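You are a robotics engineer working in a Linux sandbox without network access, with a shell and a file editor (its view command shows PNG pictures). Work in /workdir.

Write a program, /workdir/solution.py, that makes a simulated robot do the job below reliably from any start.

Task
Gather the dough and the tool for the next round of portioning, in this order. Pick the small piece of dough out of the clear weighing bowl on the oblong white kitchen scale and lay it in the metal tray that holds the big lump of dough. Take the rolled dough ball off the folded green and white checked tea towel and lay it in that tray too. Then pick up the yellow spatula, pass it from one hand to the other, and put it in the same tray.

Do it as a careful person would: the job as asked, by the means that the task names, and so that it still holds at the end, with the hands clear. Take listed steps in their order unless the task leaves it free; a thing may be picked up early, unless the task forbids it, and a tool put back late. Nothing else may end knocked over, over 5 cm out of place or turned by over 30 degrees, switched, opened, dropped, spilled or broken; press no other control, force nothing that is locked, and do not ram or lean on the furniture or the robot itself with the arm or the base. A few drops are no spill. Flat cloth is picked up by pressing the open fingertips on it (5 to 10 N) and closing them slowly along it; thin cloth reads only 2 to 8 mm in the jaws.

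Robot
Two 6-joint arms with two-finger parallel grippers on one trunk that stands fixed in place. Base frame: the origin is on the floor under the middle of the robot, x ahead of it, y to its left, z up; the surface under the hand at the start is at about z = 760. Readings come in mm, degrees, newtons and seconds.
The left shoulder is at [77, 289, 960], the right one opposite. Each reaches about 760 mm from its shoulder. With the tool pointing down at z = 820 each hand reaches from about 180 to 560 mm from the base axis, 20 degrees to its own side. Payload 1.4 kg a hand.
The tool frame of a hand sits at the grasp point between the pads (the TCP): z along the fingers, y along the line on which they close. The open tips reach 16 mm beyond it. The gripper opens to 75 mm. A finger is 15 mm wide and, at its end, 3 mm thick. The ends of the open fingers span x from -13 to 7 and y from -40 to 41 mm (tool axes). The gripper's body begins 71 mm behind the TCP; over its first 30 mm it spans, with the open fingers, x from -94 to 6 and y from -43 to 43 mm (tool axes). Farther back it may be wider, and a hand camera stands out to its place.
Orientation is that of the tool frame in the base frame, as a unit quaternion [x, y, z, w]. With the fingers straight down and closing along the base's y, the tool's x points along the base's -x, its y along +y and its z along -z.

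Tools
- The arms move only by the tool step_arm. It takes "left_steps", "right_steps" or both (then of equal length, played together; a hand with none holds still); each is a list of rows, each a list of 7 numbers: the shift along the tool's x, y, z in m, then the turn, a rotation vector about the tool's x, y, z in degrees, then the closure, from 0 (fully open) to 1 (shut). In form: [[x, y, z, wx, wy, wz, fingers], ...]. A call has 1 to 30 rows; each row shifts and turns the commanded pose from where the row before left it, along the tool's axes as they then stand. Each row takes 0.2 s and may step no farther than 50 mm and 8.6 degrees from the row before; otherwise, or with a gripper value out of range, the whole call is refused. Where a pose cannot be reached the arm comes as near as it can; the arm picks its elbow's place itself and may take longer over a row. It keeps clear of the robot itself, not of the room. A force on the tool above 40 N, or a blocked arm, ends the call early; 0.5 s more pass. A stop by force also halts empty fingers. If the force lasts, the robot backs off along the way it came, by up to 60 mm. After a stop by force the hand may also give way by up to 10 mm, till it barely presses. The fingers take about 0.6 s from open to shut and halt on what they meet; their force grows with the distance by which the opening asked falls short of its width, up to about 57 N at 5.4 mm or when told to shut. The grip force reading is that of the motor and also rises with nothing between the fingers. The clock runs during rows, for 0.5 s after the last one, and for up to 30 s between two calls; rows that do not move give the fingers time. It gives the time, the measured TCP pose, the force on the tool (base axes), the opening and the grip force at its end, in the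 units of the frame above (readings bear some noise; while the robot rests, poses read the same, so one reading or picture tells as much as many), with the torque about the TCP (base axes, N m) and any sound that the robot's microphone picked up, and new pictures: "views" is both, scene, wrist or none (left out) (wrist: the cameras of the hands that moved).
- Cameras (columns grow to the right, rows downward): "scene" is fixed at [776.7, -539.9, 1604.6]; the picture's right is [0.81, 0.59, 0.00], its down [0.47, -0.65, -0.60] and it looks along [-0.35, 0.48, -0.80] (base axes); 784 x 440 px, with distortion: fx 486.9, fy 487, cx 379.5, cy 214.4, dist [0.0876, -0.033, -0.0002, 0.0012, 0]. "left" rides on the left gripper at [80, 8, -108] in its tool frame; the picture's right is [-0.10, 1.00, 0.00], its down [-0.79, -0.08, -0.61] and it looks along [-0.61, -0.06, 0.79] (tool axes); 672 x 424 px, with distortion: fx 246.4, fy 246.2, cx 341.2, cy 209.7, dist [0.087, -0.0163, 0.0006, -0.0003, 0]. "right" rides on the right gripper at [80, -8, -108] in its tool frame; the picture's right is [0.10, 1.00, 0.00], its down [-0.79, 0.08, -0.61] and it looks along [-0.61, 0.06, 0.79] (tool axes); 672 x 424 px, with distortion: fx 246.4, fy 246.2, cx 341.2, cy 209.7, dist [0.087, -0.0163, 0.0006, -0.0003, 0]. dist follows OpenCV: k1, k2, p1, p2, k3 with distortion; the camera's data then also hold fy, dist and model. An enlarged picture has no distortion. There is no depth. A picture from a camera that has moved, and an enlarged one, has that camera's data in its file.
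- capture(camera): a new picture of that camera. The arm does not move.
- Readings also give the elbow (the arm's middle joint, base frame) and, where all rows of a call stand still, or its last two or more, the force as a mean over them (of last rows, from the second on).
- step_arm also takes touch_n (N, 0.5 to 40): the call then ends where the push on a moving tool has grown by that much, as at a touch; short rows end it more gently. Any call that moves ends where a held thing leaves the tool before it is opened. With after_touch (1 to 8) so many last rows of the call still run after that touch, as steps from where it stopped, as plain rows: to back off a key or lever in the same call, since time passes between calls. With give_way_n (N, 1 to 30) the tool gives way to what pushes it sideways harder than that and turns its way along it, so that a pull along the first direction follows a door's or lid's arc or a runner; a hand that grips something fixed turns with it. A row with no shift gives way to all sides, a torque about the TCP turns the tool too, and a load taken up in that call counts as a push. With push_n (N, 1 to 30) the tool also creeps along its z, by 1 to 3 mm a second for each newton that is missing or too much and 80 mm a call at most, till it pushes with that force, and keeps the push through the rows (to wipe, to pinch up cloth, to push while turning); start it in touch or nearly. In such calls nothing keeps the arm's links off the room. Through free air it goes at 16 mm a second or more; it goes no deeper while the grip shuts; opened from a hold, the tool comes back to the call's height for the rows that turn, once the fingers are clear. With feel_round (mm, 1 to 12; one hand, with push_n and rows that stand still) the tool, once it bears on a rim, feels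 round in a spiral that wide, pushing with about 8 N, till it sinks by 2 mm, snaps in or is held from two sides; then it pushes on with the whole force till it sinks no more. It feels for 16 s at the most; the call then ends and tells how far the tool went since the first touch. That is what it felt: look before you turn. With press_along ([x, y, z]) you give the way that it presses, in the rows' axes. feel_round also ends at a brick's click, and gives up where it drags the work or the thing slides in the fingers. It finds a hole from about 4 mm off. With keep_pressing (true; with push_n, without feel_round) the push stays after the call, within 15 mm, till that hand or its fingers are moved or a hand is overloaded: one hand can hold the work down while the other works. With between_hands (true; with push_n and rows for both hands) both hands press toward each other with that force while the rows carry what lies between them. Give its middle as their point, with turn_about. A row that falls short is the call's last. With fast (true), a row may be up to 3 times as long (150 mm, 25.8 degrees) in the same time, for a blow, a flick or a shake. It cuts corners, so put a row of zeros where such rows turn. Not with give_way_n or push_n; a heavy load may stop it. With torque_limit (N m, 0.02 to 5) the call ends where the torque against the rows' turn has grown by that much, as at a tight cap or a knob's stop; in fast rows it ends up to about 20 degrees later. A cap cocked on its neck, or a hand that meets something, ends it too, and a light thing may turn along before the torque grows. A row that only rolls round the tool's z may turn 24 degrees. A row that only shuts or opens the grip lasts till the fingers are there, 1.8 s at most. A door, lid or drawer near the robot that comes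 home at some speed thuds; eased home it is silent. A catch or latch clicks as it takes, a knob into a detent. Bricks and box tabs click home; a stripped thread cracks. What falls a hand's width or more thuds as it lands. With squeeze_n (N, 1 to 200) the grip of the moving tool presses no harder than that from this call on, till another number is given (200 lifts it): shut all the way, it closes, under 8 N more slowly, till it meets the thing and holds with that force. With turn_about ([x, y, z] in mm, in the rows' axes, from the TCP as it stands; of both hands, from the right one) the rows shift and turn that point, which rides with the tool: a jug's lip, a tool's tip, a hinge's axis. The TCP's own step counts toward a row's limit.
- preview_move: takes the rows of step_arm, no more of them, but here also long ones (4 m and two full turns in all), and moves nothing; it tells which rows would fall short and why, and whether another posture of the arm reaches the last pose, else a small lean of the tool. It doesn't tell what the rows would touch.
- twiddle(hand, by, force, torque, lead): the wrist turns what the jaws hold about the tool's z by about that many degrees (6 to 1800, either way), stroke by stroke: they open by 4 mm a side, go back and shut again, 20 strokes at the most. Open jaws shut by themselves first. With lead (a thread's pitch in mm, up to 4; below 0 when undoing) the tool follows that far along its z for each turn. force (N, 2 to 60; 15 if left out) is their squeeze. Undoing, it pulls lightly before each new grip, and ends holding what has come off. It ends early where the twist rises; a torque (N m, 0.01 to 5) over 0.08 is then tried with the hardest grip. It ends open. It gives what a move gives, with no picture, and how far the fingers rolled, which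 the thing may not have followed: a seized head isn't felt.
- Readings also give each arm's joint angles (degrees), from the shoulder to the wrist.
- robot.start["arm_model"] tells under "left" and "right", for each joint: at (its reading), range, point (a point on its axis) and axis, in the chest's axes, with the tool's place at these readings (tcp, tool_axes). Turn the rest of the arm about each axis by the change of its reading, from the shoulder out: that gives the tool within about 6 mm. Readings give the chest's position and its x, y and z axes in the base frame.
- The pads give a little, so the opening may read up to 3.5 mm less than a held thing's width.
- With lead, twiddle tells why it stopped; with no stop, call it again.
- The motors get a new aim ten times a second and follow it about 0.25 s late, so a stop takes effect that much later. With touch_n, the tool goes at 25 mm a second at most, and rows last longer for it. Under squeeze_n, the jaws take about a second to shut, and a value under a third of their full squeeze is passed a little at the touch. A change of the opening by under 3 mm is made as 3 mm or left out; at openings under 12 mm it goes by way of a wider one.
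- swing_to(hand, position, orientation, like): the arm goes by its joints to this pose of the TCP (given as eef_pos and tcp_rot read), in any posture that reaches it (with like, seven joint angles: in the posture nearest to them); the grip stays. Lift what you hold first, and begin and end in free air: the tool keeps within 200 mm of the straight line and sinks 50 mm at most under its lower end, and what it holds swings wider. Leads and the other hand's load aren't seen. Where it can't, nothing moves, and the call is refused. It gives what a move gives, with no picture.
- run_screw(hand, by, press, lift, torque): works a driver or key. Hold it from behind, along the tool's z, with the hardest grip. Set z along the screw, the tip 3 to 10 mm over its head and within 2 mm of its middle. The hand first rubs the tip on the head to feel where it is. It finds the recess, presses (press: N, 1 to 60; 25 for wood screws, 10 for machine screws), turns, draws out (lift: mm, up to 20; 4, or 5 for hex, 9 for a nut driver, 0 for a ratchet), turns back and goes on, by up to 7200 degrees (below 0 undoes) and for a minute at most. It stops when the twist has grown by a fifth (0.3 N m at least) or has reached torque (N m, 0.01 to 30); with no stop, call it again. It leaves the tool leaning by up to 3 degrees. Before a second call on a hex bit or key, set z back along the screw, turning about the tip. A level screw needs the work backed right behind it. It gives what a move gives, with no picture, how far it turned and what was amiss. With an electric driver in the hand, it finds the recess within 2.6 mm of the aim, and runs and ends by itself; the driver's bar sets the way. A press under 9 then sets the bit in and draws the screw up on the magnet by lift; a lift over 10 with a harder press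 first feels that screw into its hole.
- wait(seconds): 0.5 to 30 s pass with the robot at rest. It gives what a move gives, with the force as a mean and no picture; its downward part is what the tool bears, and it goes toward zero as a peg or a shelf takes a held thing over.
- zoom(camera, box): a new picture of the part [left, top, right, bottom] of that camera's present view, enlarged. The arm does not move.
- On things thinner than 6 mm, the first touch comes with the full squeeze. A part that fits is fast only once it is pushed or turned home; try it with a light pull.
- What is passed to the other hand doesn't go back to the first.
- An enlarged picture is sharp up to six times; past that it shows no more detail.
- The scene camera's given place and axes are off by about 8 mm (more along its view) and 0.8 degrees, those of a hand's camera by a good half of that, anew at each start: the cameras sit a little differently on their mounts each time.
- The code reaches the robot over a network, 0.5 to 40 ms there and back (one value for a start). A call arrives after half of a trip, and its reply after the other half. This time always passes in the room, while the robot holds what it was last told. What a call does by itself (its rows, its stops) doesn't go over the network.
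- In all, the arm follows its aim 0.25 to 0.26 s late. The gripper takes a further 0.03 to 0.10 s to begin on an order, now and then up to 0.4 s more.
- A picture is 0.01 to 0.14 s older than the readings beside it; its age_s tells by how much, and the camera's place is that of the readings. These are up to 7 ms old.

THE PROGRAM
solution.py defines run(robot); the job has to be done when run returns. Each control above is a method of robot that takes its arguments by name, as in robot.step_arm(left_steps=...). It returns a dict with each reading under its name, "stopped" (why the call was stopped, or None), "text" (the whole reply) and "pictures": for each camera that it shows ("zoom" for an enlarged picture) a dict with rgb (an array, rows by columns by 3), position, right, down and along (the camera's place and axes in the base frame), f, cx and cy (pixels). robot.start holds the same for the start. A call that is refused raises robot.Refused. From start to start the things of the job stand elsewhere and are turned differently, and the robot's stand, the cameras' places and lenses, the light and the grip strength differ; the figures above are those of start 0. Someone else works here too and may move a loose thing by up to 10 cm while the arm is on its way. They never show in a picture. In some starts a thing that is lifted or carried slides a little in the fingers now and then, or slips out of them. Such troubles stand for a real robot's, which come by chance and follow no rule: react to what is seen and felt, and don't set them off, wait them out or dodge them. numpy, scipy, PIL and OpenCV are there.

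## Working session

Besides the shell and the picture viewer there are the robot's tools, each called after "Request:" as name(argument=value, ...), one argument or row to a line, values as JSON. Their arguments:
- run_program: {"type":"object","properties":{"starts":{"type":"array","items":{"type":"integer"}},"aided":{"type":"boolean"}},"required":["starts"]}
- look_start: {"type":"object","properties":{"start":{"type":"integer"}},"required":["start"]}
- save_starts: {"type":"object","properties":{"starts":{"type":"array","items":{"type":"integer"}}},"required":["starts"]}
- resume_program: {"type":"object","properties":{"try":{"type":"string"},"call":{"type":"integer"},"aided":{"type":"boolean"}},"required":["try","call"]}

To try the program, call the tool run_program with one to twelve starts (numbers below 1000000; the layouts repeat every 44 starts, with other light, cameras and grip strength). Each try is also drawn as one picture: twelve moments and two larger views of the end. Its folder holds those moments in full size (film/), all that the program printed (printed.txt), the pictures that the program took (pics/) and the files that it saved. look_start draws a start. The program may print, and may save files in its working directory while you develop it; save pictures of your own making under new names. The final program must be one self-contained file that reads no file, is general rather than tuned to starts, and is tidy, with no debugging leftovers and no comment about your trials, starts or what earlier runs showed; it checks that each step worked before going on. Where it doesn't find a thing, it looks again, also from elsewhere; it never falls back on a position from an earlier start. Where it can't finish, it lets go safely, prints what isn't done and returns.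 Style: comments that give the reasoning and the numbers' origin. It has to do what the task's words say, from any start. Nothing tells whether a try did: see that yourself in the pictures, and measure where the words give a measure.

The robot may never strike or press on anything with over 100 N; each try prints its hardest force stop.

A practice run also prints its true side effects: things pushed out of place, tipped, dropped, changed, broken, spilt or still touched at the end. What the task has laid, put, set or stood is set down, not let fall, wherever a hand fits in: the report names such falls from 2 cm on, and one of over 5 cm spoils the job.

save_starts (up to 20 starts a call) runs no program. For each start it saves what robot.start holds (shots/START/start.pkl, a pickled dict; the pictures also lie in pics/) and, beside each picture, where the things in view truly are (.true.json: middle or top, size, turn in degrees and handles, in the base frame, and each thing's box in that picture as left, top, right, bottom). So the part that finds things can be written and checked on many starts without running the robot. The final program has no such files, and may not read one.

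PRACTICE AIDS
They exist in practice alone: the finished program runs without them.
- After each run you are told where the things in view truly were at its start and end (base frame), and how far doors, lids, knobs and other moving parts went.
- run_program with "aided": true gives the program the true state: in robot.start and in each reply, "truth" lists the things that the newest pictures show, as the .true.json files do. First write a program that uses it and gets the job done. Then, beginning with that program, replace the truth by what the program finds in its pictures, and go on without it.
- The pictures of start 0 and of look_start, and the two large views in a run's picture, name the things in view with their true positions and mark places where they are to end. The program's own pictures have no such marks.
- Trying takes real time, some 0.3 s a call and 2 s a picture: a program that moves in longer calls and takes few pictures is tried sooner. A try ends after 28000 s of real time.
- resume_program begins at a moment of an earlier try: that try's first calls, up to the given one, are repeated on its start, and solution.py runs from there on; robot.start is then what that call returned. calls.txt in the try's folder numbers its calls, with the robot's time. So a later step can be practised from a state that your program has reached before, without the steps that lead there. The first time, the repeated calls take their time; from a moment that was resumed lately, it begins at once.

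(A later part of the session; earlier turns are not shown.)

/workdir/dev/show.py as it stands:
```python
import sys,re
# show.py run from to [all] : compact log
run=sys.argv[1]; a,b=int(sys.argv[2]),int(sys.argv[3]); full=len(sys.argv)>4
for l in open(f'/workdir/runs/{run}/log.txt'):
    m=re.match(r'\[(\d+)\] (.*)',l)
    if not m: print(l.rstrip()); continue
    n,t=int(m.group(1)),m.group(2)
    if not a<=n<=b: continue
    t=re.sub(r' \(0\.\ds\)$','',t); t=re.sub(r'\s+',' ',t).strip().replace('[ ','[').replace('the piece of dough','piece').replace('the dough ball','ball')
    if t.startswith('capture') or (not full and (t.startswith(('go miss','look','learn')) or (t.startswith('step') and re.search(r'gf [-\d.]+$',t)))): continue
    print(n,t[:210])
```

```bash
cd /workdir; cat src/h_bench.py; sed -n 1,200p src/i_job.py
```

```text
# ---------------------------------------------------------------- getting to know the table

# Level, tilts, lean and roll of the looks that calibrate a hand. They differ in every wrist joint,
# and keep the tips 60 mm above the bowl, the tallest thing within reach.
STANCES = [(TABLE + 210, (0, 10), 0, 0), (TABLE + 180, (20, 30), 15, 45),
           (TABLE + 180, (10, 20, 30), -15, -45), (TABLE + 240, (20, 30, 40), 0, 0),
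           (TABLE + 180, (0, 10, 20), 0, 80), (TABLE + 180, (0, 10, 20), 0, -80)]


class Bench:
    """The arms, the cameras and what is known about the table."""

    def __init__(self, robot):
        self.calibration = Calibration(robot.start)
        self.arms = {hand: Arm(robot, self.calibration, hand) for hand in SIDE}
        self.eyes = Eyes(robot, self.calibration, self.arms)
        self.room, self.tray = Room(), None
        self.first = {name: self.eyes.take(name, picture)
                      for name, picture in robot.start["pictures"].items()}
        self.views = []                # those of the survey

    def other(self, arm):
        return self.arms[OTHER[arm.hand]]

    @staticmethod
    def parking(arm):
        """Out to the side and up: clear of the other arm's way and of the scene camera's view."""
        place = arm_base(arm.hand) + [163, 163 * SIDE[arm.hand], 60]
        return place, pointing(arm.hand, place)

    def parked(self, arm):
        return arm.miss(self.parking(arm)) < 40

    def park(self, *arms):
        for arm in arms:
            if not self.parked(arm):
                travel(arm, self.room, self.parking(arm))
                if arm.load is None and arm.closure:
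                    arm.open()

    def move(self, arm, pose):
        self.park(self.other(arm))
        travel(arm, self.room, pose)

    def withdraw(self):
        """After a mishap, draw the empty hands out of whatever they are near."""
        for arm in self.arms.values():
            if arm.load is None and not self.parked(arm):
                arm.open(max(arm.opening, HANDLE_OPENING))
                arm.go(backed(arm.pose, 25), pace=10)
                self.park(arm)

    def overview(self):
        self.park(*self.arms.values())
        return self.eyes.look("scene")

    def look_at(self, arm, place, radius, height=165, veil=None):
        """A view from above of a place, and as far as possible of a circle round it."""
        points = place + np.vstack([radius * CIRCLE, 30 * CIRCLE, 15 * CIRCLE])
        self.move(arm, plan_look(arm, self.first[arm.hand], points, TABLE + height, range(0, 51, 10)))
        return self.eyes.look(arm.hand, veil)

    def look_round(self, near=None):
        """Views from one place after another, for as long as they are asked for."""
        yield self.overview()
        sweep = [(arm, arm_base(arm.hand) * [1, 1, 0] + [out * cos(a), out * sin(a), TABLE])
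                 for arm in self.arms.values() for out in (330, 560) for a in (-60, -20, 20, 60)]
        if near is not None:
            sweep.sort(key=lambda stop: np.linalg.norm(stop[1] - near))
            sweep = [(sweep[0][0], near)] + sweep[:5]
        for arm, place in sweep:
            yield self.look_at(arm, place, 130)

    def calibrate(self):
        """Let each hand look at the landmarks until its errors are known."""
        self.park(*self.arms.values())
        self.views.append(self.eyes.take("scene"))
        self.eyes.learn(self.views[0])
        if len(self.calibration.marks) < 5:
            raise Trouble("the scene camera shows neither the towel nor the dough balls")
        # Balls that merge in the scene's picture are worth a look too. The hand that is nearer
        # goes first, and finds more landmarks for the other.
        dough = [spot.at(TRAY_FLOOR) for spot in self.views[0].spots if spot.kind == "dough"]
        for hand in sorted(SIDE, key=lambda hand: -SIDE[hand] * self.calibration.marks[:, 1].mean()):
            arm, views, fresh = self.arms[hand], [], [self.first[hand]]
            for stance in STANCES:
                sights = np.vstack([self.calibration.marks, *dough])
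                self.move(arm, plan_look(arm, self.first[hand], sights, *stance))
                fresh.append(self.eyes.take(hand))
                if not views and len(fresh) < 4:
                    continue
                if not views:
                    self.eyes.find_fingertips(fresh)
                for view in sorted(fresh, key=lambda v: -sum(spot.whole for spot in v.spots)):
                    self.eyes.learn(view)
                views, fresh = views + fresh, []
                if sum(len(view.paired) >= 5 for view in views) >= 3:
                    break
            if self.calibration.doubt(hand) > 2.5:
                raise Trouble(f"the {hand} hand's camera recognises nothing on the table")
            self.views += views
        self.eyes.refreshed(self.views)

    def search(self, what, find):
        """What find(views) makes of the survey's views, with more of them if it needs more."""
        more = self.look_round()
        while (found := find(self.views)) is None:
            self.views.append(next(more, None))
            if self.views[-1] is None:
                raise Trouble(f"{what} is nowhere to be seen")
        return found

    def survey(self):
        self.calibrate()
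        self.tray = self.search("the tray with the lump of dough", find_work_tray)
        self.room.trays = [self.tray]
        marks, kinds = self.calibration.marks, np.array(self.calibration.kinds)
        balls = marks[(kinds == "dough") & (marks[:, 2] < TOWEL + 5) & ~self.tray.holds(marks)]
        if len(balls) > 3:
            self.room.trays += filter(None, [find_tray(self.views, np.median(balls, 0))])
        self.room.checks = marks[kinds == "check"]
        self.room.redraw()

    def loose_dough(self, view):
        """The bits of dough in a view that are no part of a tray's stock, as (blob, middle)."""
        for blob in view.spots:
            if blob.kind != "dough":
                continue
            middle, bowl = blob.at(BOWL_FLOOR + DOUGH_MIDDLE), self.room.bowl
            if bowl is None or BOWL.share(*own_plane(bowl, middle)) > 0.8:
                middle = blob.at((TOWEL if on_towel(blob) else TRAY_FLOOR) + DOUGH_MIDDLE)
            # A ball's radius is 13 mm, a piece's 11 to 16 by the side from which it is seen.
            if 8 < blob.size(middle[2]) < 23 and not any(
                    tray.stocked(middle) for tray in self.room.trays):
                yield blob, middle

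    def bowl_round(self, view, place):
        """The lie of the bowl round a bit of dough, if its rim shows and stands clear of the trays."""
        lie, score = BOWL.fit([view], place, 85)
        clear = all(TRAY.share(*own_plane(tray.lie, lie)) > 1.3 for tray in self.room.trays)
        return lie if score > 0.3 and clear else None

    def find_bowl(self, views):
        """The bowl's lie, and the place of the piece of dough in it."""
        for view in views:
            for blob, middle in self.loose_dough(view):
                place = blob.at(BOWL_FLOOR + DOUGH_MIDDLE)
                if (steepness(unit(place - view.pose[0])) > 20 and not on_towel(blob)
                        and not any(tray.holds(middle) for tray in self.room.trays)
                        and (lie := self.bowl_round(view, place)) is not None):
                    return lie, place
        return None

    def find_ball(self, views):
        return next((middle for view in views for blob, middle in self.loose_dough(view)
                     if on_towel(blob)), None)

    def tray_has_moved(self, views):
        """Check the work tray's lie, and follow it if its rim shows clearly better elsewhere."""
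        stayed = TRAY.fit(views, self.tray.lie, 4)[1]
        lie, score = TRAY.follow(views, self.tray.lie, 110)
        if score < max(0.35, 1.5 * stayed):
            return False
        self.tray.lie = lie
        self.room.redraw()
        return True


def find_tray(views, inside):
    """The tray round a point. A true rim scores over 0.5, chance edges under 0.4."""
    for view in views:
        lie, score = TRAY.fit([view], inside, 125)
        if score > 0.42:
            return Tray(lie, views)
    return None


def find_work_tray(views):
    """The tray round the lump, the only dough that covers a disc of 20 mm radius in all views."""
    x, y = np.meshgrid(np.arange(50.0, 900, 3), np.arange(-800.0, 800, 3))
    points = np.stack([x, y, 0 * x + TRAY_FLOOR + 15], -1)
    shown = np.array([view.shows(points) for view in views])
    dough = np.array([view.sample(ndimage.binary_closing(view.dough, iterations=2), points)
                      for view in views]) * shown
    radii = 3 * ndimage.distance_transform_edt((dough.sum(0) > 0.75 * shown.sum(0))
                                               & (shown.sum(0) >= 2))
    return find_tray(views, points[radii == radii.max()][0]) if radii.max() > 20 else None


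# ---------------------------------------------------------------- the steps of the job

ATTEMPTS = 8


class Thing:
    """Something to be laid in the work tray. Subclasses say how it is seen, gripped and laid."""

    def __init__(self, bench, name):
        self.bench, self.room, self.name = bench, bench.room, name
        self.arm = None                # the arm that last gripped it
        self.lost, self.done = False, False

    @property
    def held(self):
        return self.arm is not None and self.arm.load is not None

    def deliver(self):
        """Do the step, and after a mishap take it up again from wherever the thing now is."""
        for attempt in range(ATTEMPTS):
            try:
                if attempt:
                    self.bench.withdraw()
                if self.held:
                    self.check_grip()
                else:
                    self.pick_up()
                self.lay_down()
                self.done = True
                return
            except Trouble as trouble:
                print(f"{self.name}: {trouble}")
        if self.held:
            self.put_aside()
        raise Trouble(f"{self.name} didn't get into the tray in {ATTEMPTS} attempts")

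    def check_grip(self):
        if not self.follow_grip():
            self.note_release()
            self.arm.load, self.lost = None, True
            raise Trouble(f"it isn't in the {self.arm.hand} hand any more")

    def find(self):
        """Look where it was, and then from elsewhere."""
        for view in self.bench.look_round(self.place):
            if self.spot(view, anywhere=True):
                self.lost = False
                return
        raise Trouble("it is nowhere to be seen")

    def veil(self):
        """Points round it, if it has to be seen through the bowl."""
        return None

    def approach(self, arm, aim, opening):
        """Come to 28 mm over the pose aim(), the nearest from which the fingers hide nothing.

        Each look on the way down makes the aim better, and the bowl's rim spoils some.
        """
        first = self.place
        self.bench.move(arm, arm.above(aim(), 110))
        for height in (65, 28, 28):
            self.spot(self.bench.eyes.take(arm.hand, veil=self.veil()))
            if np.linalg.norm(self.place - first) > 20:
                raise Trouble("it has been moved")
            if height < 65 and arm.opening > opening + 3:
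                arm.open(opening)
            if arm.miss(arm.above(aim(), height)) > 6:
                arm.go(arm.above(aim(), height), pace=12)

    def place_in(self, tray):
        """The hand's pose for laying it down in a tray."""
        cost, pose = self.plan_place(tray)
        if cost > 25:
            raise Trouble("there is no free place for it within reach")
        return pose

    def put_in_tray(self):
        """Carry it over the tray, see that the tray is still there, and lay it down."""
        bench, arm = self.bench, self.arm
        for _ in range(3):
            bench.move(arm, arm.above(self.place_in(bench.tray), 40))
            if not bench.tray_has_moved([bench.eyes.look("scene")]):
                break
        self.check_grip()
        self.set_down(self.place_in(bench.tray))

    def put_aside(self):
        """On giving up: lay it on a tray's worth of bare table in front of the robot."""
        pose = self.place_in(Tray(np.array([300.0, 150 * SIDE[self.arm.hand], 0]), []))
        self.bench.move(self.arm, self.arm.above(pose, 40))
        self.set_down(pose)

    def set_down(self, pose):
        """Lower it, open just enough, and draw the fingers out along themselves before they rise."""
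        arm = self.arm
        arm.settle(pose, within=3)
        self.note_release()
        arm.open(arm.opening + 14)
        arm.go(backed(arm.pose, 25), pace=10)
        arm.go(arm.shifted(arm.pose, 45 * Z), pace=20)
        arm.open()


class Bowl:
    """The weighing bowl. It is slid nearer if the piece is out of reach, and back afterwards."""

    def __init__(self, bench, lie):
        self.bench, self.room = bench, bench.room
        self.touched = False           # till then, wherever it stands is its place
        self.note(lie)

    @property
    def arm(self):
        return self.bench.arms["left" if self.room.scale[1] > 0 else "right"]

    def note(self, lie):
        self.room.bowl = lie
        self.room.scale = self.room.scale if self.touched else lie
        self.room.redraw()

    def holds(self, point):
        return point[2] > SCALE + 5 and BOWL.share(*own_plane(self.room.bowl, point)) < 0.9

    def is_at(self, lie, shift=12, angle=15):
        off = self.room.bowl - lie
        return np.hypot(*off[:2]) < shift and abs(off[2]) < angle

    def inspect(self):
        """Find its rim again, if need be with a hand: from high up, lest small errors distort it."""
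        bench, guess = self.bench, self.room.bowl
        lie, score = BOWL.follow([bench.overview()], guess, 100)
        if score < 0.35:
            view = bench.look_at(self.arm, np.r_[guess[:2], BOWL.level], 110, 290)
            lie, score = BOWL.follow([view], guess, 100)
        if score > 0.35:
            self.note(lie)

    def watch(self):
        """The hand's pose in the frame of the bowl, which the pinch has turned a little."""
        lie, score = BOWL.follow([self.bench.eyes.look("scene")], self.room.bowl, 30)
        if score > 0.3 and self.is_at(lie, 35, 20):
            self.note(lie)
        return chained(undone(level_pose(self.room.bowl, 0)), self.arm.pose)

    def stroke(self, goal):
        """Pinch the wall and slide it toward a lie. 25 N are plenty for its 2 N of friction."""
        arm = self.arm
        grip, rise, way = plan_stroke(arm, self.room, goal)
        pose = chained(level_pose(self.room.bowl, 0), grip)
        self.bench.move(arm, chained(pose, rise))
        arm.open(RIM_OPENING)
        try:
            arm.settle(pose, within=4)
            if arm.set_fingers(0, squeeze_n=25) < 1.5:         # the wall reads 3 mm or more
                return
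            for lies in (way, way[-1:]):
                grip = self.watch()
                for lie in lies:
                    pose = chained(level_pose(lie, 0), grip)
                    if arm.spare(pose) < -3:
                        return
                    arm.go(pose, pace=10)
                    self.room.bowl = lie
        finally:
            arm.open(RIM_OPENING)
            arm.go(arm.shifted(chained(arm.pose, rise)), pace=15)
            self.room.redraw()

    def slide(self, goal):
        self.touched = True
        for _ in range(5):
            self.stroke(goal)
            self.inspect()
            if self.is_at(goal):
                return
        raise Trouble("the bowl doesn't follow the hand")

    def put_back(self):
        if self.touched:
            self.inspect()
            if not self.is_at(self.room.scale, 20, 18):
                self.slide(self.room.scale)


class Dough(Thing):
    """A piece or a ball of dough."""

    def __init__(self, bench, name, place, bowl):
        super().__init__(bench, name)
        self.place, self.bowl, self.mark = place, bowl, None
        self.radius, self.focus = 13.0, np.zeros(3)
        # Dough yields under 1 N, the least squeeze there is, so it is gripped by width instead.
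        self.dent = 4.5
        self.rivals = []               # other dough that it must not be mistaken for
        self.keep_free = None          # points of the tray that are kept for something else
        self.held_at = None
```

```bash
cd /workdir; sed -n 200,500p src/i_job.py
```

```text
    def spot(self, view, anywhere=False):
        """Take in a view of it, if it shows near where it was."""
        calibration = self.bench.calibration
        found = [(np.linalg.norm(middle - self.place), blob, middle)
                 for blob, middle in self.bench.loose_dough(view)
                 if all(blob.miss(rival.place) > 15 for rival in self.rivals)]
        distance, blob, middle = min(found, key=lambda f: f[0], default=(np.inf, None, None))
        if distance > (300 if anywhere else 130):
            return False
        if view.camera == "scene" or not self.shows_whole(blob):       # good for a rough place
            if self.mark is None or blob.miss(self.place) > 20:
                self.place = middle
            return True
        if self.mark is not None and blob not in view.paired.values():
            calibration.sight(view, {self.mark: blob})
        if blob not in view.paired.values():
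            self.unmark()
            calibration.sight(view, {calibration.add_mark(blob, middle[2], 2.5): blob})
        self.mark = next(mark for mark, spot in view.paired.items() if spot is blob)
        self.place = calibration.marks[self.mark].copy()
        return True

    def veil(self):
        return self.place + block(*[(-23, 23)] * 3) if self.bowl.holds(self.place) else None

    def shows_whole(self, blob):
        """Whether nothing cuts a blob of it, as far as its size is known."""
        away = self.place - blob.view.pose[0]
        across = np.linalg.norm(np.cross(self.focus, unit(away)))
        size = np.sqrt(self.radius * np.hypot(self.radius, across)) / np.linalg.norm(away)
        return blob.whole and (self.mark is None or 0.86 < blob.radius / size < 1.16)

    def unmark(self):
        if self.mark is not None:
            self.bench.calibration.forget(self.mark)
        self.mark = None

    def best_plan(self):
        """The cost of the whole step with the better arm, that arm, its grip and its opening."""
        plans = []
        for arm in self.bench.arms.values():
            cost, pose, opening = plan_dough_grip(arm, self.room, self.place, self.radius, self.focus)
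            cost += plan_dough_place(arm, self.room, self.bench.tray, PAD, self.keep_free)[0]
            plans.append((cost, arm, pose, opening))
        return min(plans, key=lambda plan: plan[0])

    def inspect(self):
        """Look at it for its place and shape, from high enough to see over the bowl's rim."""
        arm = self.best_plan()[1]
        self.unmark()
        for height in (250, 290, 200):
            view = self.bench.look_at(arm, self.place, 70, height, self.veil())
            if self.spot(view) and self.mark in view.paired:
                self.radius, self.focus = view.paired[self.mark].spheroid(self.place[2])
                return
        self.lost = True
        raise Trouble("it doesn't show where it was")

    def bring_near(self):
        """Slide the bowl, if that makes the grip clearly easier."""
        arm, before, shape = self.bowl.arm, self.room.bowl, (self.place, self.radius, self.focus)
        direct = plan_dough_grip(arm, self.room, *shape)[0]
        if direct > 4.5 and (plan := plan_bowl_turn(arm, self.room, *shape))[0] + 2 < direct:
            self.unmark()
            self.bowl.slide(plan[1])
            self.place = placed(motion_between(before, self.room.bowl), self.place[None])[0]
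            self.inspect()

    def chord(self, direction):
        """Its thickness through the middle."""
        along = (direction @ self.focus) ** 2 / (self.radius ** 2 + self.focus @ self.focus)
        return 2 * self.radius / np.sqrt(1 - along)

    def pick_up(self):
        if self.lost:
            self.find()
        if self.bowl.holds(self.place):
            self.bowl.inspect()
        self.inspect()
        if self.bowl.holds(self.place):
            self.bring_near()
            self.bowl.touched = True
        cost, arm, pose, opening = self.best_plan()
        if cost > 30:
            raise Trouble("no hand can get at it")
        offset = pose[0] - self.place
        self.approach(arm, lambda: (self.place + offset, pose[1]), opening)
        arm.settle(arm.shifted((self.place + offset, pose[1])))
        self.held_at = (self.place - arm.pose[0]) @ arm.pose[1] * [1, 0, 1]
        self.unmark()
        # Held askew, it may turn between the pads and get narrower. The fingers close in the
        # least steps they can make, since a quick squeeze dents it deeper than they end up.
        chord = self.chord(pose[1][:, 1])
        for width in np.arange(1.5 * self.radius + 0.25 * chord - self.dent, chord + 3, 3.5)[::-1]:
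            arm.set_fingers(width)
        self.dent = min(self.dent + 1, 7)      # should it be needed again, then a little firmer
        self.arm, arm.load = arm, self.held_at + block(*[(-14, 14)] * 3)
        arm.go(arm.above(arm.pose, 45), pace=10)
        self.check_grip()

    def follow_grip(self):
        """Whether the hand's camera shows it between the fingertips; notes where it has slid to."""
        view = self.bench.eyes.take(self.arm.hand)
        view.pose = self.bench.calibration.mounted(self.arm.hand)
        for blob in view.spots:
            origin, ray = view.pose[0], view.pose[1] @ blob.ray
            distance = (self.held_at - origin) @ ray
            if blob.kind == "dough" and blob.miss(self.held_at) < 12 and 9 < blob.radius * distance < 18:
                self.held_at = (origin + distance * ray) * [1, 0, 1]
        return view.sample(view.dough, self.held_at + 5 * CIRCLE).mean() > 0.6

    def note_release(self):
        self.place = placed(self.arm.pose, self.held_at[None])[0]
        self.place[2] = self.room.level(self.place) + DOUGH_MIDDLE

    def plan_place(self, tray):
        return plan_dough_place(self.arm, self.room, tray, self.held_at, self.keep_free)

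    def lay_down(self):
        bench, arm = self.bench, self.arm
        self.put_in_tray()
        if not self.spot(bench.eyes.look(arm.hand)):
            self.find()
        if not bench.tray.holds(self.place):
            raise Trouble("it isn't in the tray")
        bench.tray.filled |= np.linalg.norm(bench.tray.cells() - self.place, axis=1) < 17
        self.room.redraw()


class Spatula(Thing):
    """The spatula, which goes from one hand to the other on its way."""
    SQUEEZE = 35.0                     # it is hard, and must not swing when held off its middle
    WIDTHS = (6, 16)                   # the handle's 11.6 mm, less the pads' give
    # The doubt in its pose when it lies, when it may lean on something, and when it is held.
    LYING, LEANING, HELD = (1, 1, 10, 15, 15, 2.5), (8, 8, 20, 30, 30, 12), (4, 8, 4, 7, 5, 6)

    def __init__(self, bench, pose):
        super().__init__(bench, "the spatula")
        self.lying, self.grip, self.passed = pose, None, False

    @property
    def pose(self):
        return chained(self.arm.pose, undone(self.grip)) if self.held else self.lying

    @property
    def place(self):
        return self.pose[0]

    def fitted(self, views, guess, play):
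        """Its pose near a guess, or None if the views don't bear that out."""
        outlines = []
        for view in views:
            origin, rot = chained(undone(guess), view.pose)
            outlines.append((view, yellow_outline(view, lambda r: off_spatula(origin, r @ rot.T) < 30)))
        if sum(len(rays) for _, rays in outlines) < 60:
            return None
        pose, share = fit_spatula(outlines, guess, np.array(play))
        return pose if share > 0.7 else None

    def spot(self, view, anywhere=False):
        pose = None if anywhere else self.fitted([view], self.lying, self.LYING)
        pose = pose or find_spatula(view) or find_spatula(view, play=self.LEANING)
        self.lying = pose or self.lying
        return pose is not None

    def givings(self, givers):
        """The ways of taking it up, as (cost, arm, the other arm, grip); by the blade is better."""
        return [(cost + 0.025 * along, arm, self.bench.other(arm), grip)
                for arm in givers for along in (BY_BLADE, BY_RING) for yaw in (0, 180)
                for cost, grip in [plan_spatula_grip(arm, self.room, self.lying, along, yaw)]]

    def best_plan(self):
        """The arm that is to take it up, and its grip. Once passed, it stays with the taker."""
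        beds = spatula_beds(self.room, self.bench.tray)
        if not self.passed:
            return plan_pass(self.room, beds, self.givings(self.bench.arms.values()))[:2]
        cost, grip = min([(cost + plan_spatula_place(arm, self.room, beds, grip)[0], grip)
                          for cost, arm, _, grip in self.givings([self.arm]) if grip],
                         key=lambda plan: plan[0], default=(np.inf, None))
        if cost > 30:
            raise Trouble(f"it is out of the {self.arm.hand} hand's reach")
        return self.arm, grip

    def bed(self):
        """The points of the tray that it will need, if things stay as they are."""
        beds = spatula_beds(self.room, self.bench.tray)
        giver, _, taking, _ = plan_pass(self.room, beds, self.givings(self.bench.arms.values()))
        pose = plan_spatula_place(self.bench.other(giver), self.room, beds, taking)[1]
        return placed(chained(pose, undone(taking)), SPATULA)

    def hold(self, arm, grip):
        self.arm, self.grip, arm.load = arm, grip, placed(undone(grip), SPATULA)

    def clamps(self, arm):
        """Shut the fingers, or keep them shut, and tell whether they stop on the handle."""
        return self.WIDTHS[0] < arm.set_fingers(0, squeeze_n=self.SQUEEZE) < self.WIDTHS[1]

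    def follow_grip(self):
        """Whether it is still in the fingers; notes how it now sits there."""
        if not self.clamps(self.arm):
            return False
        pose = self.fitted([self.bench.eyes.take(self.arm.hand)], self.pose, self.HELD)
        if pose is not None:
            self.hold(self.arm, chained(undone(pose), self.arm.pose))
        return True

    def note_release(self):
        self.lying = chained(self.arm.pose, undone(self.grip))

    def pick_up(self):
        self.find()
        arm, grip = self.best_plan()
        self.approach(arm, lambda: chained(self.lying, grip), HANDLE_OPENING)
        # The tips are aimed 2 mm into the table, which the soft arm turns into a light touch.
        arm.go(chained(self.lying, (grip[0] - 2 * Z, grip[1])), pace=6)
        if not self.clamps(arm):
            raise Trouble(f"the {arm.hand} fingers missed the handle")
        self.hold(arm, grip)
        # An end that lies under the beam has 20 mm of headroom, so it is drawn out low.
        points = placed(self.lying, SPATULA)
        under = BEAM_FRONT + 12 - points[abs(points[:, 1]) < BEAM_END + 12, 0].min(initial=1e3)
        if under > 0:
            arm.go(arm.shifted(arm.pose, 8 * Z), pace=8)
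            arm.go(arm.shifted(arm.pose, under * X), pace=10)
        arm.go(arm.shifted(arm.pose, 35 * Z), pace=10)
        self.check_grip()

    def hand_over(self):
        bench, giver, taker = self.bench, self.arm, self.bench.other(self.arm)
        _, _, taking, meeting = plan_pass(self.room, spatula_beds(self.room, bench.tray),
                                          [(0.0, giver, taker, self.grip)])
        bench.move(giver, chained(meeting, self.grip))
        self.check_grip()
        taker.open(HANDLE_OPENING)
        travel(taker, self.room, chained(self.pose, backed(taking, STANDOFF)))
        # Only the taker's own camera tells where the handle is from that hand's point of view.
        pose = self.pose
        for distance in (28, 16):
            pose = self.fitted([bench.eyes.take(taker.hand)], pose, self.HELD)
            if pose is None:
                raise Trouble(f"the {taker.hand} hand doesn't see it")
            taker.settle(chained(pose, backed(taking, distance)), within=3)
        taker.settle(chained(pose, taking))
        if not self.clamps(taker):
            raise Trouble(f"the {taker.hand} fingers missed the handle")
        giver.open(HANDLE_OPENING)
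        self.hold(taker, chained(undone(pose), taker.pose))
        self.passed = True
        giver.go(backed(giver.pose, STANDOFF), pace=15)
        bench.park(giver)
        self.check_grip()

    def plan_place(self, tray):
        return plan_spatula_place(self.arm, self.room, spatula_beds(self.room, tray), self.grip)

    def lay_down(self):
        bench = self.bench
        if not self.passed:
            self.hand_over()
        self.put_in_tray()
        self.find()
        if not bench.tray.holds(placed(self.lying, SPATULA)).all():
            raise Trouble("it isn't wholly in the tray")


def find_things(bench):
    """The bowl, and the piece, the ball and the spatula, from a survey of the table."""
    bench.survey()
    lie, place = bench.search("the bowl with the piece of dough", bench.find_bowl)
    bowl = Bowl(bench, lie)
    piece = Dough(bench, "the piece of dough", place, bowl)
    ball = Dough(bench, "the dough ball", bench.search("the ball", bench.find_ball), bowl)
    spatula = Spatula(bench, bench.search("the spatula", lambda views: next(
        filter(None, map(find_spatula, views)), None)))
    piece.rivals, ball.rivals = [ball], [piece]
    piece.keep_free = ball.keep_free = spatula.bed()
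    return bowl, (piece, ball, spatula)


def run(robot):
    bench, bowl, things = Bench(robot), None, ()
    try:
        bowl, things = find_things(bench)
        for thing in things:
            thing.deliver()
    except (Trouble, robot.Refused) as trouble:
        left = ", ".join(thing.name for thing in things if not thing.done) or "everything"
        print(f"Stopped: {trouble}. Still to be put in the tray: {left}.")
    for step in [bench.withdraw] + ([bowl.put_back, bench.withdraw] if bowl else []):
        try:
            step()
        except (Trouble, robot.Refused) as trouble:
            print(f"Not tidied up: {trouble}.")
```

```bash
cd /workdir; cat src/b_view.py src/e_eyes.py src/d_find.py
```

```text
# ---------------------------------------------------------------- pictures

def white_of(rgb):
    """The camera's colour cast, from the bright, nearly grey pixels of table, floor and trays."""
    pixels = rgb.reshape(-1, 3).astype(np.float32)
    high, low = pixels.max(1), pixels.min(1)
    grey = pixels[(high > 80) & (high < 245) & (high - low < 0.22 * high)]
    return np.median(grey / grey.mean(1, keepdims=True), 0) if len(grey) else np.ones(3, "f")


def camera_pose(picture):
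    axes = np.column_stack([picture["right"], picture["down"], picture["along"]])
    return np.array(picture["position"], float), Rotation.from_matrix(axes).as_matrix()


class View:
    """A picture sorted by colour, with its camera's name and pose and the arm's joints."""

    def __init__(self, camera, joints, picture, white):
        self.camera, self.joints, self.pose = camera, joints, camera_pose(picture)
        self.spots, self.paired = [], {}       # what may be a landmark, and which one it is
        self.f = picture["f"]
        self.lens = np.array([[self.f, 0, picture["cx"]],
                              [0, picture.get("fy") or self.f, picture["cy"]], [0, 0, 1]])
        self.distortion = np.array(picture.get("dist", np.zeros(5)), float)
        rgb = cv2.GaussianBlur(picture["rgb"] / (255 * white), (0, 0), 0.7).astype(np.float32)
        self.grey = rgb.mean(2)
        self.hue, self.saturation, value = cv2.split(cv2.cvtColor(rgb, cv2.COLOR_RGB2HSV))
        # After white balance dough has a hue of 42-50, the spatula 56-62, the towel's checks
        # 120-135, and wood under 35. Dough has a saturation of 0.45 and its reflections half
        # of that. The others vary with glare, so they end where they lose a share of their own.
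        lit = value > 0.13
        warmth = self.warmth = self.saturation * (lit & (self.hue > 35) & (self.hue < 70))
        lemon = cv2.GaussianBlur(warmth ** 2 * (self.hue - 53.5), (0, 0), 2) > 0
        self.dough = ndimage.binary_opening(~lemon & (warmth > 0.27), np.ones((3, 3)))
        self.yellow = lemon & (warmth > np.maximum(0.25, 0.55 * ndimage.maximum_filter(warmth, 7)))
        green = self.saturation * (lit & (abs(self.hue - 125) < 22))
        self.green = green > np.maximum(0.2, 0.7 * ndimage.maximum_filter(green, 15))
        self.hidden = np.ones_like(lit)        # the picture's border and what the hands cover
        self.hidden[2:-2, 2:-2] = False
        self.veiled = np.zeros_like(lit)       # where the bowl's wall may be in the way

    def rays(self, pixels):
        """Unit rays in the camera's frame through pixels (column, row)."""
        flat = cv2.undistortPoints(np.reshape(pixels, (-1, 1, 2)).astype(float),
                                   self.lens, self.distortion)[:, 0]
        return unit(np.column_stack([flat, np.ones(len(flat))]))

    def on_level(self, rays, z):
        """Where rays meet the level z. Those that never do end far away."""
        rays = rays @ self.pose[1].T
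        return self.pose[0] + rays * ((z - self.pose[0][2]) / np.minimum(rays[..., 2:], -0.01))

    def pixels(self, points):
        """Where points show. Those behind the camera come out far off the picture."""
        local = (points - self.pose[0]) @ self.pose[1]
        flat = local[..., :2] / np.maximum(local[..., 2:], 0.3 * abs(local[..., :2]).sum(
            -1, keepdims=True) + 1e-6)
        r2 = np.minimum((flat ** 2).sum(-1, keepdims=True), 3.0)
        flat = flat * (1 + self.distortion[0] * r2 + self.distortion[1] * r2 ** 2)
        return flat * self.lens.diagonal()[:2] + self.lens[:2, 2]

    def sample(self, image, points, outside=0.0):
        """An image's values where points show."""
        columns, rows = np.moveaxis(self.pixels(points), -1, 0)
        return ndimage.map_coordinates(image.astype(np.float32), [rows, columns], order=1,
                                       cval=outside)

    def shows(self, points):
        return self.sample(self.hidden, points, outside=1.0) < 0.5

    def cover(self, mask, points):
        """Mark what a convex body covers."""
        points = points[(points - self.pose[0]) @ self.pose[1][:, 2] > 10]
        if len(points):
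            hull = cv2.convexHull(self.pixels(points).astype("i"))
            cv2.fillConvexPoly(mask.view(np.uint8), hull, 1)
            cv2.polylines(mask.view(np.uint8), [hull], True, 1, thickness=3)

    def unveil(self, points):
        """Look for dough among points of the bowl, whose wall pales it and whose rim cuts it."""
        self.cover(self.veiled, points)
        pale = self.warmth > np.maximum(0.085, 0.5 * ndimage.maximum_filter(self.warmth, 5))
        pale = ndimage.binary_opening(pale & self.veiled & ~self.yellow, np.ones((3, 3)))
        self.dough = self.dough & ~self.veiled | ndimage.binary_closing(pale, np.ones((3, 3)), 6)


class Spot:
    """Something seen in a picture: its kind and the ray through its middle."""

    def __init__(self, kind, view, ray):
        self.kind, self.view, self.ray = kind, view, ray
        self.radius, self.slimness, self.whole = 1.0, 1.0, True

    def at(self, level):
        return self.view.on_level(self.ray, level)

    def size(self, level):
        """The radius in mm that it has if it lies at that level."""
        return self.radius * np.linalg.norm(self.at(level) - self.view.pose[0])

    def miss(self, points):
        """By how much its ray misses points."""
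        origin, rot = self.view.pose
        return np.linalg.norm(np.cross(points - origin, rot @ self.ray), axis=-1)


class Blob(Spot):
    """A patch of one colour, with its radius as an angle and its shape."""

    def __init__(self, kind, view, where, cutting):
        rays = view.rays(np.column_stack(where[::-1]))
        weight = rays[:, 2] ** 3                 # a pixel's solid angle, times f squared
        super().__init__(kind, view, unit(weight @ rays))
        self.radius = np.sqrt(weight.sum() / np.pi) / view.f
        off = rays - np.outer(rays @ self.ray, self.ray)
        spread, axes = np.linalg.eigh((off.T * weight) @ off / weight.sum())
        short, long = 2 * np.sqrt(spread[1:] + 1e-9)     # the half axes of an ellipse like it
        self.slimness, self.focus = long / short, axes[:, 2] * np.sqrt(long ** 2 - short ** 2)
        self.whole = self.radius ** 2 > 0.92 * short * long and not cutting[where].any()

    def spheroid(self, level):
        """Its shape as a spheroid that lies level: the short radius and the way to a focus."""
        near, far = self.view.on_level(self.ray + np.outer([-0.1, 0.1], self.focus), level)
        return self.size(level) / np.sqrt(self.slimness), 5 * (far - near)


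def patches(mask, least):
    labels, _ = ndimage.label(mask)
    found = ndimage.value_indices(labels, ignore_value=0).values()
    return [where for where in found if len(where[0]) >= least]


def dough_blobs(view):
    """The patches of dough; the packets' yellows are redder, paler or stronger."""
    return [Blob("dough", view, where, view.hidden)
            for where in patches(ndimage.binary_fill_holes(view.dough), 30)
            if view.veiled[where].all() or 41 < np.median(view.hue[where]) < 51
            and 0.3 < np.median(view.saturation[where]) < 0.58]


def towel_checks(view):
    """The towel's dark squares, about 20 mm wide."""
    cutting = view.hidden | ndimage.binary_dilation(view.dough | view.yellow, iterations=3)
    blobs = [Blob("check", view, where, cutting)
             for where in patches(ndimage.binary_opening(view.green), 20)]
    return [b for b in blobs if b.slimness < 2.2 and 6 < b.size(TOWEL) < 15]


# ---------------------------------------------------------------- looking

# The beam that carries the arms overhangs the table.
BEAM_FRONT, BEAM_END, BEAM_TOP = 157.0, 433.0, 853.0
BEAM = block((-76, BEAM_FRONT), (-BEAM_END, BEAM_END), (787, BEAM_TOP), step=25)


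def on_towel(spot):
    """Whether green checks show on a ring round a bit of dough."""
    rings = spot.at(TOWEL + DOUGH_MIDDLE) + np.vstack([25 * CIRCLE, 30 * CIRCLE, 35 * CIRCLE])
    return spot.view.sample(spot.view.green, rings).mean() > 0.1


class Eyes:
    """Takes the pictures and keeps the calibration up to date with them."""

    def __init__(self, robot, calibration, arms):
        self.robot, self.calibration, self.arms = robot, calibration, arms
        self.white = {name: white_of(p["rgb"]) for name, p in robot.start["pictures"].items()}

    def take(self, camera, picture=None, veil=None):
        """A new view (or one of a picture just taken), not yet used for the calibration."""
        picture = picture or self.robot.capture(camera=camera)["pictures"][camera]
        joints = self.arms[camera].joints if camera in self.arms else None
        view = View(camera, joints, picture, self.white[camera])
        view.pose = self.calibration.camera(view)
        for hand, arm in self.arms.items():
            if camera in (hand, "scene"):
                for part in hand_parts(arm.opening):
                    view.cover(view.hidden, placed(arm.pose, part))
        if camera == "scene":
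            view.cover(view.hidden, BEAM)
        if veil is not None:
            view.unveil(veil)
        view.spots = dough_blobs(view) + towel_checks(view)
        return view

    def look(self, camera, veil=None):
        view = self.take(camera, veil=veil)
        self.calibration.sight(view)
        return view

    def refreshed(self, views):
        """Earlier views, placed by the calibration as it now stands."""
        for view in views:
            view.pose = self.calibration.camera(view)
        return views

    def learn(self, view):
        """Use a view of the undisturbed table, and make landmarks of what is new in it."""
        calibration = self.calibration
        view.pose = calibration.camera(view)
        rough = view.camera != "scene" and calibration.doubt(view.camera) > 2.5
        spatula = find_spatula(view, play=(5, 5, 20, 30, 30, 20) if rough else (1, 1, 20, 30, 30, 4))
        if spatula is not None and view.shows(placed(spatula, SPATULA_ENDS)).all():
            rays = unit((placed(spatula, SPATULA_ENDS) - view.pose[0]) @ view.pose[1])
            view.spots += [Spot(kind, view, ray) for kind, ray in zip(("blade", "ring"), rays)]
        calibration.sight(view)
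        if view.camera != "scene" and len(view.paired) < 2:
            return
        new = {}
        for spot in view.spots:
            level = self.level_of(spot)
            known = calibration.marks[[kind == spot.kind for kind in calibration.kinds]]
            if spot.whole and level and (spot.miss(known) > 16).all():
                new[calibration.add_mark(spot, *level)] = spot
        if new:
            calibration.sight(view, new)

    @staticmethod
    def level_of(spot):
        """A spot's level and the doubt in it, if its kind and surroundings tell them."""
        if spot.kind == "check":
            return TOWEL - 6, 2.0       # the cloth's middle lies lower than its folds
        if spot.kind != "dough":
            return SPATULA_LEVEL + SPATULA_ENDS[int(spot.kind == "ring"), 2], 0.8
        level = TRAY_FLOOR + DOUGH_MIDDLE
        if spot.slimness > 1.3 or not 11 < spot.size(level) < 16.5:
            return None
        if on_towel(spot):
            return TOWEL + DOUGH_MIDDLE, 1.5
        company = sum(s.kind == "dough" and s.miss(spot.at(level)) < 90 for s in spot.view.spots)
        return (level, 1.0) if company >= 3 else None

    def find_fingertips(self, views):
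        """Fix the camera's place on its hand by the open fingers, which stay dark in all views."""
        view, hand = views[0], views[0].camera
        brightest = np.max([v.grey / np.percentile(v.grey, 85) for v in views], 0).clip(0, 0.7)
        for sign in (-1, 1):
            view.pose = self.calibration.mounted(hand)
            points = finger(OPEN, sign)
            end = points[points[:, 2] > -12]
            tip = end[end[:, 2] > 5].mean(0)
            # The finger's end as it should look, drawn eight times as fine, and sought 24 px round.
            corner = view.pixels(tip).astype(int) - [14, 20]
            outline = cv2.convexHull(((view.pixels(end) - corner + 0.5) * 8).astype("i"))
            drawing = cv2.fillConvexPoly(np.ones((256, 224), np.float32), outline, 0)
            drawing = cv2.resize(drawing, (28, 32), interpolation=cv2.INTER_AREA)
            left, top = corner - 24
            window = brightest[top:top + 80, left:left + 76].astype(np.float32)
            match = cv2.matchTemplate(window, drawing, cv2.TM_CCOEFF_NORMED)
            _, likeness, _, best = cv2.minMaxLoc(ndimage.zoom(match, 193 / 49))
            if likeness > 0.8:
                seen = view.rays(view.pixels(tip) + np.array(best) / 4 - 24)[0]
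                self.calibration.sight_own(hand, tip, seen)
        self.refreshed(views)


# ---------------------------------------------------------------- the things and their shapes
# Sizes are measured from top-down pictures. A thing that lies level has a "lie": x, y and yaw.

def level_pose(lie, z):
    return np.array([lie[0], lie[1], z]), turn(Z, lie[2])


def own_plane(lie, points):
    """The x and y of points in a level thing's own frame."""
    return ((points[..., :2] - lie[:2]) @ turn(Z, lie[2])[:2, :2]).T


# The spatula's frame: the origin in the middle of its length, x toward the ring, z up.
SPATULA_LEVEL = TABLE + 3.5            # the handle is 7 thick and 11.6 wide
SPATULA_ENDS = np.array([[-91.5, 0, -2.0], [77.5, 0, 0]])     # blade's tip, ring's middle
SPATULA = np.vstack([block((-91, -17), (-20, 20), (-3.5, 0)), block((-17, 65), (-6, 6), (-3.5, 3.5)),
                     block((65, 91), (-12, 12), (-3.5, 3.5))])


def off_spatula(origin, rays):
    """By how much rays from one origin (all in the spatula's frame) miss it; below 0 they hit."""
    def crossing(z):
        return (origin + rays * (z - origin[2]) / rays[:, 2:]).T[:2]

    def off_box(x, y, start, end, half_width, corner):
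        x, y = abs(x - (start + end) / 2) - (end - start) / 2 + corner, abs(y) - half_width + corner
        return np.hypot(x.clip(0), y.clip(0)) + np.maximum(x, y).clip(None, 0) - corner

    misses = []
    for face in (-1, 1):
        x, y = crossing(-2 + 1.3 * face)
        misses.append(off_box(x, y, -91.5, -16.5, 20, np.where(x < -55, 15, 5)))
        misses.append(off_box(*crossing(3.5 * face), -41, 66, 5.8, 0))
        x, y = crossing(1.5 * face)
        misses.append(abs(np.hypot(x - 77.5, y) - 10.4) - 3.1)
    return np.min(misses, 0)


def yellow_outline(view, keep):
    """Rays through the edge of the yellow patches, where keep(rays) holds and nothing cuts them."""
    edge = view.yellow & ~ndimage.binary_erosion(view.yellow)
    rows, columns = np.nonzero(edge & ~ndimage.binary_dilation(view.hidden, iterations=2))
    if not len(rows):
        return np.zeros((0, 3))
    rays = view.rays(np.column_stack([columns, rows]))
    rays = rays[keep(rays)]
    return rays[::len(rays) // 400 + 1]


def fit_spatula(outlines, guess, play):
    """Fit the spatula to outlines [(view, rays)], near a guess and within play (3 turns, 3 shifts).

    Returns the pose and the share of the outline that it explains.
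    """
    def misses(x):
        pose = chained(guess, small_pose(x[:6] * play))
        out = []
        for view, rays in outlines:
            origin, rot = chained(undone(pose), view.pose)
            pixel = np.linalg.norm(origin) / view.f
            out.append(off_spatula(origin, rays @ rot.T) / pixel + 0.7 + 0.25 * x[6])
        return np.concatenate(out)

    def weighed(x, width):
        # The edges of things in front of it fall inside the outline, so big misses count little.
        # Neighbouring pixels err alike, so each counts as a third.
        miss = misses(x)
        return np.r_[np.sign(miss) * width * np.sqrt(np.log1p((miss / width) ** 2)) / 3, x]

    x = np.zeros(7)                    # the last is by how much blur has fattened the patch
    for width in (6.0, 1.0):
        x = least_squares(weighed, x, args=(width,), max_nfev=25, ftol=1e-4).x
    return chained(guess, small_pose(x[:6] * play)), np.mean(abs(misses(x)) < 2)


def find_spatula(view, level=SPATULA_LEVEL, play=(1, 1, 20, 30, 30, 3)):
    """The pose of the spatula, lying about level, or None."""
    labels, _ = ndimage.label(ndimage.binary_dilation(view.yellow, iterations=2))
    found = ndimage.value_indices(labels * view.yellow, ignore_value=0).values()
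    for rows, columns in sorted(found, key=lambda patch: -len(patch[0]))[:2]:
        points = view.on_level(view.rays(np.column_stack([columns, rows])), level)
        middle = points.mean(0)
        axis = np.linalg.svd(points - middle, full_matrices=False)[2][0]
        along = (points - middle) @ axis
        rays = yellow_outline(view, lambda r: np.linalg.norm(
            view.on_level(r, level) - middle, axis=1) < 170)
        if len(rays) < 50 or not 70 < np.ptp(along) < 260:
            continue
        # Either end may be the blade, and either may be hidden.
        fits = [fit_spatula([(view, rays)], (middle + axis * (end - 91 * np.sign(end)),
                                             turn(Z, atan2(axis[1], axis[0]) + flip)), np.array(play))
                for flip in (0, 180)
                for end in (along.min(), along.max())[:1 if np.ptp(along) > 170 else 2]]
        pose, share = max(fits, key=lambda fit: fit[1])
        if share > 0.75:
            return pose
    return None


class Rim:
    """The outline of a tray's or bowl's rim: a superellipse of some power at some level."""

    def __init__(self, half_length, half_width, power, level):
        self.half, self.power, self.level = np.array([half_length, half_width]), power, level
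        angles = np.arange(0, 360, 2.5)
        points = np.array([cos(angles), sin(angles)])
        self.points = (points / self.share(*points)).T
        dx, dy = (np.roll(self.points, 1, 0) - np.roll(self.points, -1, 0)).T
        self.normals = atan2(dx, -dy)
        self.period = 90 if half_length == half_width else 180

    def share(self, x, y):
        """How far out points of its own plane lie: 0 in the middle, 1 at the rim."""
        return (abs(x / self.half[0]) ** self.power
                + abs(y / self.half[1]) ** self.power) ** (1 / self.power)

    def edges(self, views, around, reach):
        """A top-down map (1 mm) of the edges at the rim's level: e ** (2i * their direction)."""
        x, y = np.meshgrid(*[np.arange(-reach, reach + 1.0)] * 2, indexing="ij")
        points = np.stack([x + around[0], y + around[1], 0 * x + self.level], -1)
        total, count = 0, 0
        for view in views:
            image = np.log(view.sample(view.grey, points) + 0.1)
            gx, gy = (ndimage.gaussian_filter(image, 1.0, order=o) for o in ((1, 0), (0, 1)))
            edge = ndimage.gaussian_filter((gx + 1j * gy) ** 2, 1.3)
            # Faint edges count nearly as much as strong ones; 1 % of brightness per mm is half.
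            shown = ndimage.binary_erosion(view.shows(points), iterations=3)
            total, count = total + shown * edge / (abs(edge) + 0.01 ** 2), count + shown
        return total / np.maximum(count, 1)

    def fit(self, views, inside, reach):
        """The lie, within reach of a point, at which most of the rim shows, and how much (0 to 1)."""
        span = int(reach + np.linalg.norm(self.points, axis=1).max()) + 15
        edges = self.edges(views, inside, span)

        def best(image, shifts, yaws):
            scores = []
            for yaw in yaws:
                points = self.points @ turn(Z, yaw)[:2, :2].T
                x, y = np.rint(shifts.T[:, :, None] + points.T[:, None] + span).astype(int)
                agreement = (image[x, y] * np.exp(-2j * np.radians(self.normals + yaw))).real
                scores.append((agreement * abs(agreement) ** 2).mean(1))
            scores = np.array(scores)
            return [(scores[i, j], shifts[j], yaws[i]) for i, j in enumerate(scores.argmax(1))]

        def square(half, step):
            return np.column_stack(combinations(*[np.arange(-half, half + 0.1, step)] * 2))

        rough = best(ndimage.gaussian_filter(edges, 1.5), square(reach, 4), range(0, self.period, 3))
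        fine = [fit for _, shift, yaw in sorted(rough, key=lambda fit: -fit[0])[:6]
                for fit in best(edges, shift + square(4, 1), yaw + np.arange(-1.5, 2, 0.5))]
        score, shift, yaw = max(fine, key=lambda fit: fit[0])
        return np.r_[inside[:2] + shift, yaw], score

    def follow(self, views, lie, reach):
        """Fit it near a lie. Of the yaws that look alike, this gives the nearest."""
        found, score = self.fit(views, lie, reach)
        found[2] -= self.period * round((found[2] - lie[2]) / self.period)
        return found, score


TRAY = Rim(144.0, 144.0, 30, TABLE + 27)
BOWL = Rim(124.0, 90.5, 2.8, TABLE + 104)
```

```bash
cd /workdir; ls runs | tail -12; cat dev/s.sh; cat dev/wrap.py | head -120; cat dev/t_grips.py
```

```text
020_start17
020_start4
020_start5
020_start7
021_start0
021_start13
021_start16
021_start18
021_start25
021_start31
021_start34
021_start6
#!/bin/bash
python /workdir/dev/show.py $1 $2 $3 $4 | grep -v "(moved)\|plan_dough_place\|grip inf\|223. -\?463\|tray scene" | cut -c1-${W:-190}


# ======== development only: logging and recording ========
import pickle as _pk, time as _tm, traceback as _tb, functools as _ft
np.set_printoptions(precision=1, suppress=True, linewidth=200)
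_LOG = open("log.txt", "w")
_N = [0]
_TRUTH = {}
_REC = []
def _log(*a):
    print(f"[{_N[0]}]", *a, file=_LOG, flush=True)
def _note(r):
    for t in r.get("truth") or []:
        if "centre" not in t: continue
        c = np.array(t["centre"], float); n = t["name"]
        if n in ("dough piece", "dough ball"):
            _TRUTH.setdefault("dough", {})[tuple(c.round())] = _N[0]
        else:
            _TRUTH[n] = t
class _Robot:
    def __init__(s, robot):
        s._r, s.start, s.Refused = robot, robot.start, robot.Refused
        _note(robot.start); _REC.append(("start", {}, robot.start))
    def __getattr__(s, name):
        f = getattr(s._r, name)
        def call(**k):
            r = f(**k); _N[0] += 1; _note(r); _REC.append((name, k, r))
            if name == "step_arm":
                h = "left" if "left_steps" in k else "right"
                _log("   step", h[0], len(k[h + "_steps"]), "rows ->", np.array(r[h + "_eef_pos"]), "F", np.array(r[h + "_force"]), "w", r[h + "_gripper_width"], "gf", r[h + "_grasp_force"],
                     r["stopped"] or "", *[f"{q}: {v}" for q, v in r.items() if "reach" in q or "sound" in q or "short" in q or "heard" in q])
            elif name == "capture":
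                _log("   capture", k["camera"])
            return r
        return call
def _near(p):
    d = _TRUTH.get("dough")
    if not d: return ""
    last = max(d.values()); c = np.array([k for k, v in d.items() if v == last])
    return "err %s" % (p - c[np.linalg.norm(c - p, axis=1).argmin()])
def _sp(pose):
    t = _TRUTH.get("spatula")
    s = "%s yaw %.1f x.z %.2f y.z %.2f" % (pose[0], atan2(-pose[1][1, 0], -pose[1][0, 0]), pose[1][2, 0], pose[1][2, 1])
    return s + (" err %s true yaw %s" % (pose[0] - t["centre"], t.get("yaw")) if t else "")
def _wrap(owner, name, after):
    f = getattr(owner, name) if not isinstance(owner, dict) else owner[name]
    @_ft.wraps(f)
    def g(*a, **k):
        t = _tm.process_time(); r = f(*a, **k)
        try: _log(name, after(r, *a, **k), "(%.1fs)" % (_tm.process_time() - t))
        except Exception as e: _log(name, "log error", repr(e))
        return r
    if isinstance(owner, dict): owner[name] = g
    else: setattr(owner, name, g)
def _desc(arm, pose):
    return "" if pose is None else "%s %s tilt %.0f q %s" % (arm.hand, pose[0], 90 - steepness(pose[1][:, 2]), arm.calibration.joints_for(arm.hand, pose).round())
_G = globals()
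_wrap(Eyes, "learn", lambda r, s, v: (v.camera, len(v.spots), len(v.paired), len(s.calibration.marks), [round(float(s.calibration.doubt(h)), 2) for h in SIDE]))
_wrap(Eyes, "look", lambda v, s, c, *a: (c, len(v.spots), len(v.paired)))
def _bowl():
    return [(t["name"], t["centre"], t.get("yaw")) for n, t in _TRUTH.items() if n != "dough" and "bowl" in n and "weigh" in n]
_wrap(Rim, "fit", lambda r, s, v, i, reach: "%s %s reach %s -> %s %.2f %s" % ("tray" if s is TRAY else "bowl", v[0].camera, reach, r[0], r[1], _bowl() if s is BOWL else ""))
_wrap(_G, "plan_stroke", lambda r, arm, room, goal: "%s from %s to %s goal %s" % (_desc(arm, chained(level_pose(room.bowl, 0), r[0])), room.bowl, r[2][-1], goal))
_wrap(_G, "plan_bowl_turn", lambda r, *a: "%.1f %s" % r)
_wrap(Dough, "spot", lambda r, s, v, **k: "%s %s %s mark %s used %s %s %s" % (s.name, v.camera, r, s.mark, s.mark in v.paired, s.place, _near(s.place)) + (" size %.1f slim %.2f" % (v.paired[s.mark].size(s.place[2]), v.paired[s.mark].slimness) if s.mark in v.paired else ""))
_wrap(Spatula, "spot", lambda r, s, v, **k: "%s %s %s" % (v.camera, r, _sp(s.lying)))
_wrap(Spatula, "fitted", lambda r, s, v, g, p: "%s " % v[0].camera + ("None" if r is None else "%s change %s %s" % (_sp(r), chained(undone(g), r)[0], Rotation.from_matrix(g[1].T @ r[1]).as_rotvec(degrees=True))))
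_wrap(Arm, "settle", lambda r, s, p, **k: "%s miss %s rot %s" % (s.hand, s.pose[0] - p[0], Rotation.from_matrix(s.pose[1] @ p[1].T).as_rotvec(degrees=True)))
_wrap(Arm, "go", lambda r, s, p, *a, **k: "      miss %s" % (s.pose[0] - p[0]))
_wrap(Dough, "follow_grip", lambda r, s: "%s %s" % (r, s.held_at))
_wrap(Spatula, "follow_grip", lambda r, s: "%s grip %s %s" % (r, s.grip[0], s.grip[1][:, 2] * 57))
_wrap(_G, "travel", lambda r, arm, room, goal: "%s miss %s" % (_desc(arm, goal), arm.pose[0] - goal[0]))
_wrap(_G, "plan_dough_grip", lambda r, arm, room, m, ra, ax, mo=None: "%.1f (moved)" % r[0] if mo else "%.1f %s radius %.1f focus %s" % (r[0], _desc(arm, r[1]), ra, ax) + (" crowd %.1f open %.0f" % (room.crowding(r[1], r[2]), r[2]) if r[1] else ""))
_wrap(_G, "plan_dough_place", lambda r, arm, room, t, h, k: "%.1f %s held %s" % (r[0], _desc(arm, r[1]), h))
_wrap(_G, "plan_pass", lambda r, *a: "%s give %s take %s meet %s" % (r[0].hand, r[1][0], r[2][0], r[3][0]))
_wrap(Thing, "deliver", lambda r, s: s.name + " done")
_wrap(Bench, "withdraw", lambda r, s: "")
_run = run
def run(robot):
    try:
        _run(_Robot(robot))
    except Exception:
        print(_tb.format_exc()[-900:]); _log(_tb.format_exc())
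    _log("cpu", _tm.process_time())
    _pk.dump(_REC, open("rec.pkl", "wb"))
import sys,re,glob
for d in sorted(sum([glob.glob(f'/workdir/runs/{p}') for p in sys.argv[1:]],[])):
    L=[l for l in open(d+'/log.txt')]
    out=None
    for i,l in enumerate(L):
        if ' settle ' in l:
            st=[]; j=i+1
            while j<len(L) and 'step' in L[j] and ' 4 rows' in L[j]: st.append(re.search(r' w ([\d.]+) gf ([-\d.]+)',L[j]).groups()); j+=1
            if len(st)>=2 and float(st[-1][0])<float(st[0][0])-2:
                sp=[x for x in L[:i] if ' spot ' in x and 'dough' in x][-1]; pl=[x for x in L[:i] if 'plan_dough_grip' in x and 'radius' in x][-1]
                fg=[re.search(r'follow_grip (\w+) (\[.*?\])',x).groups() for x in L[j:j+25] if 'follow_grip' in x][:2]
                print(d[-11:],l.split()[0],'piece' if 'piece' in sp else 'ball ',re.search(r'radius [\d.]+',pl).group(),' '.join('%s/%s'%s for s in st),'lift',re.search(r' w ([\d.]+) gf ([-\d.]+)',L[j]).groups(),*[f'{a} {b}' for a,b in fg])
```

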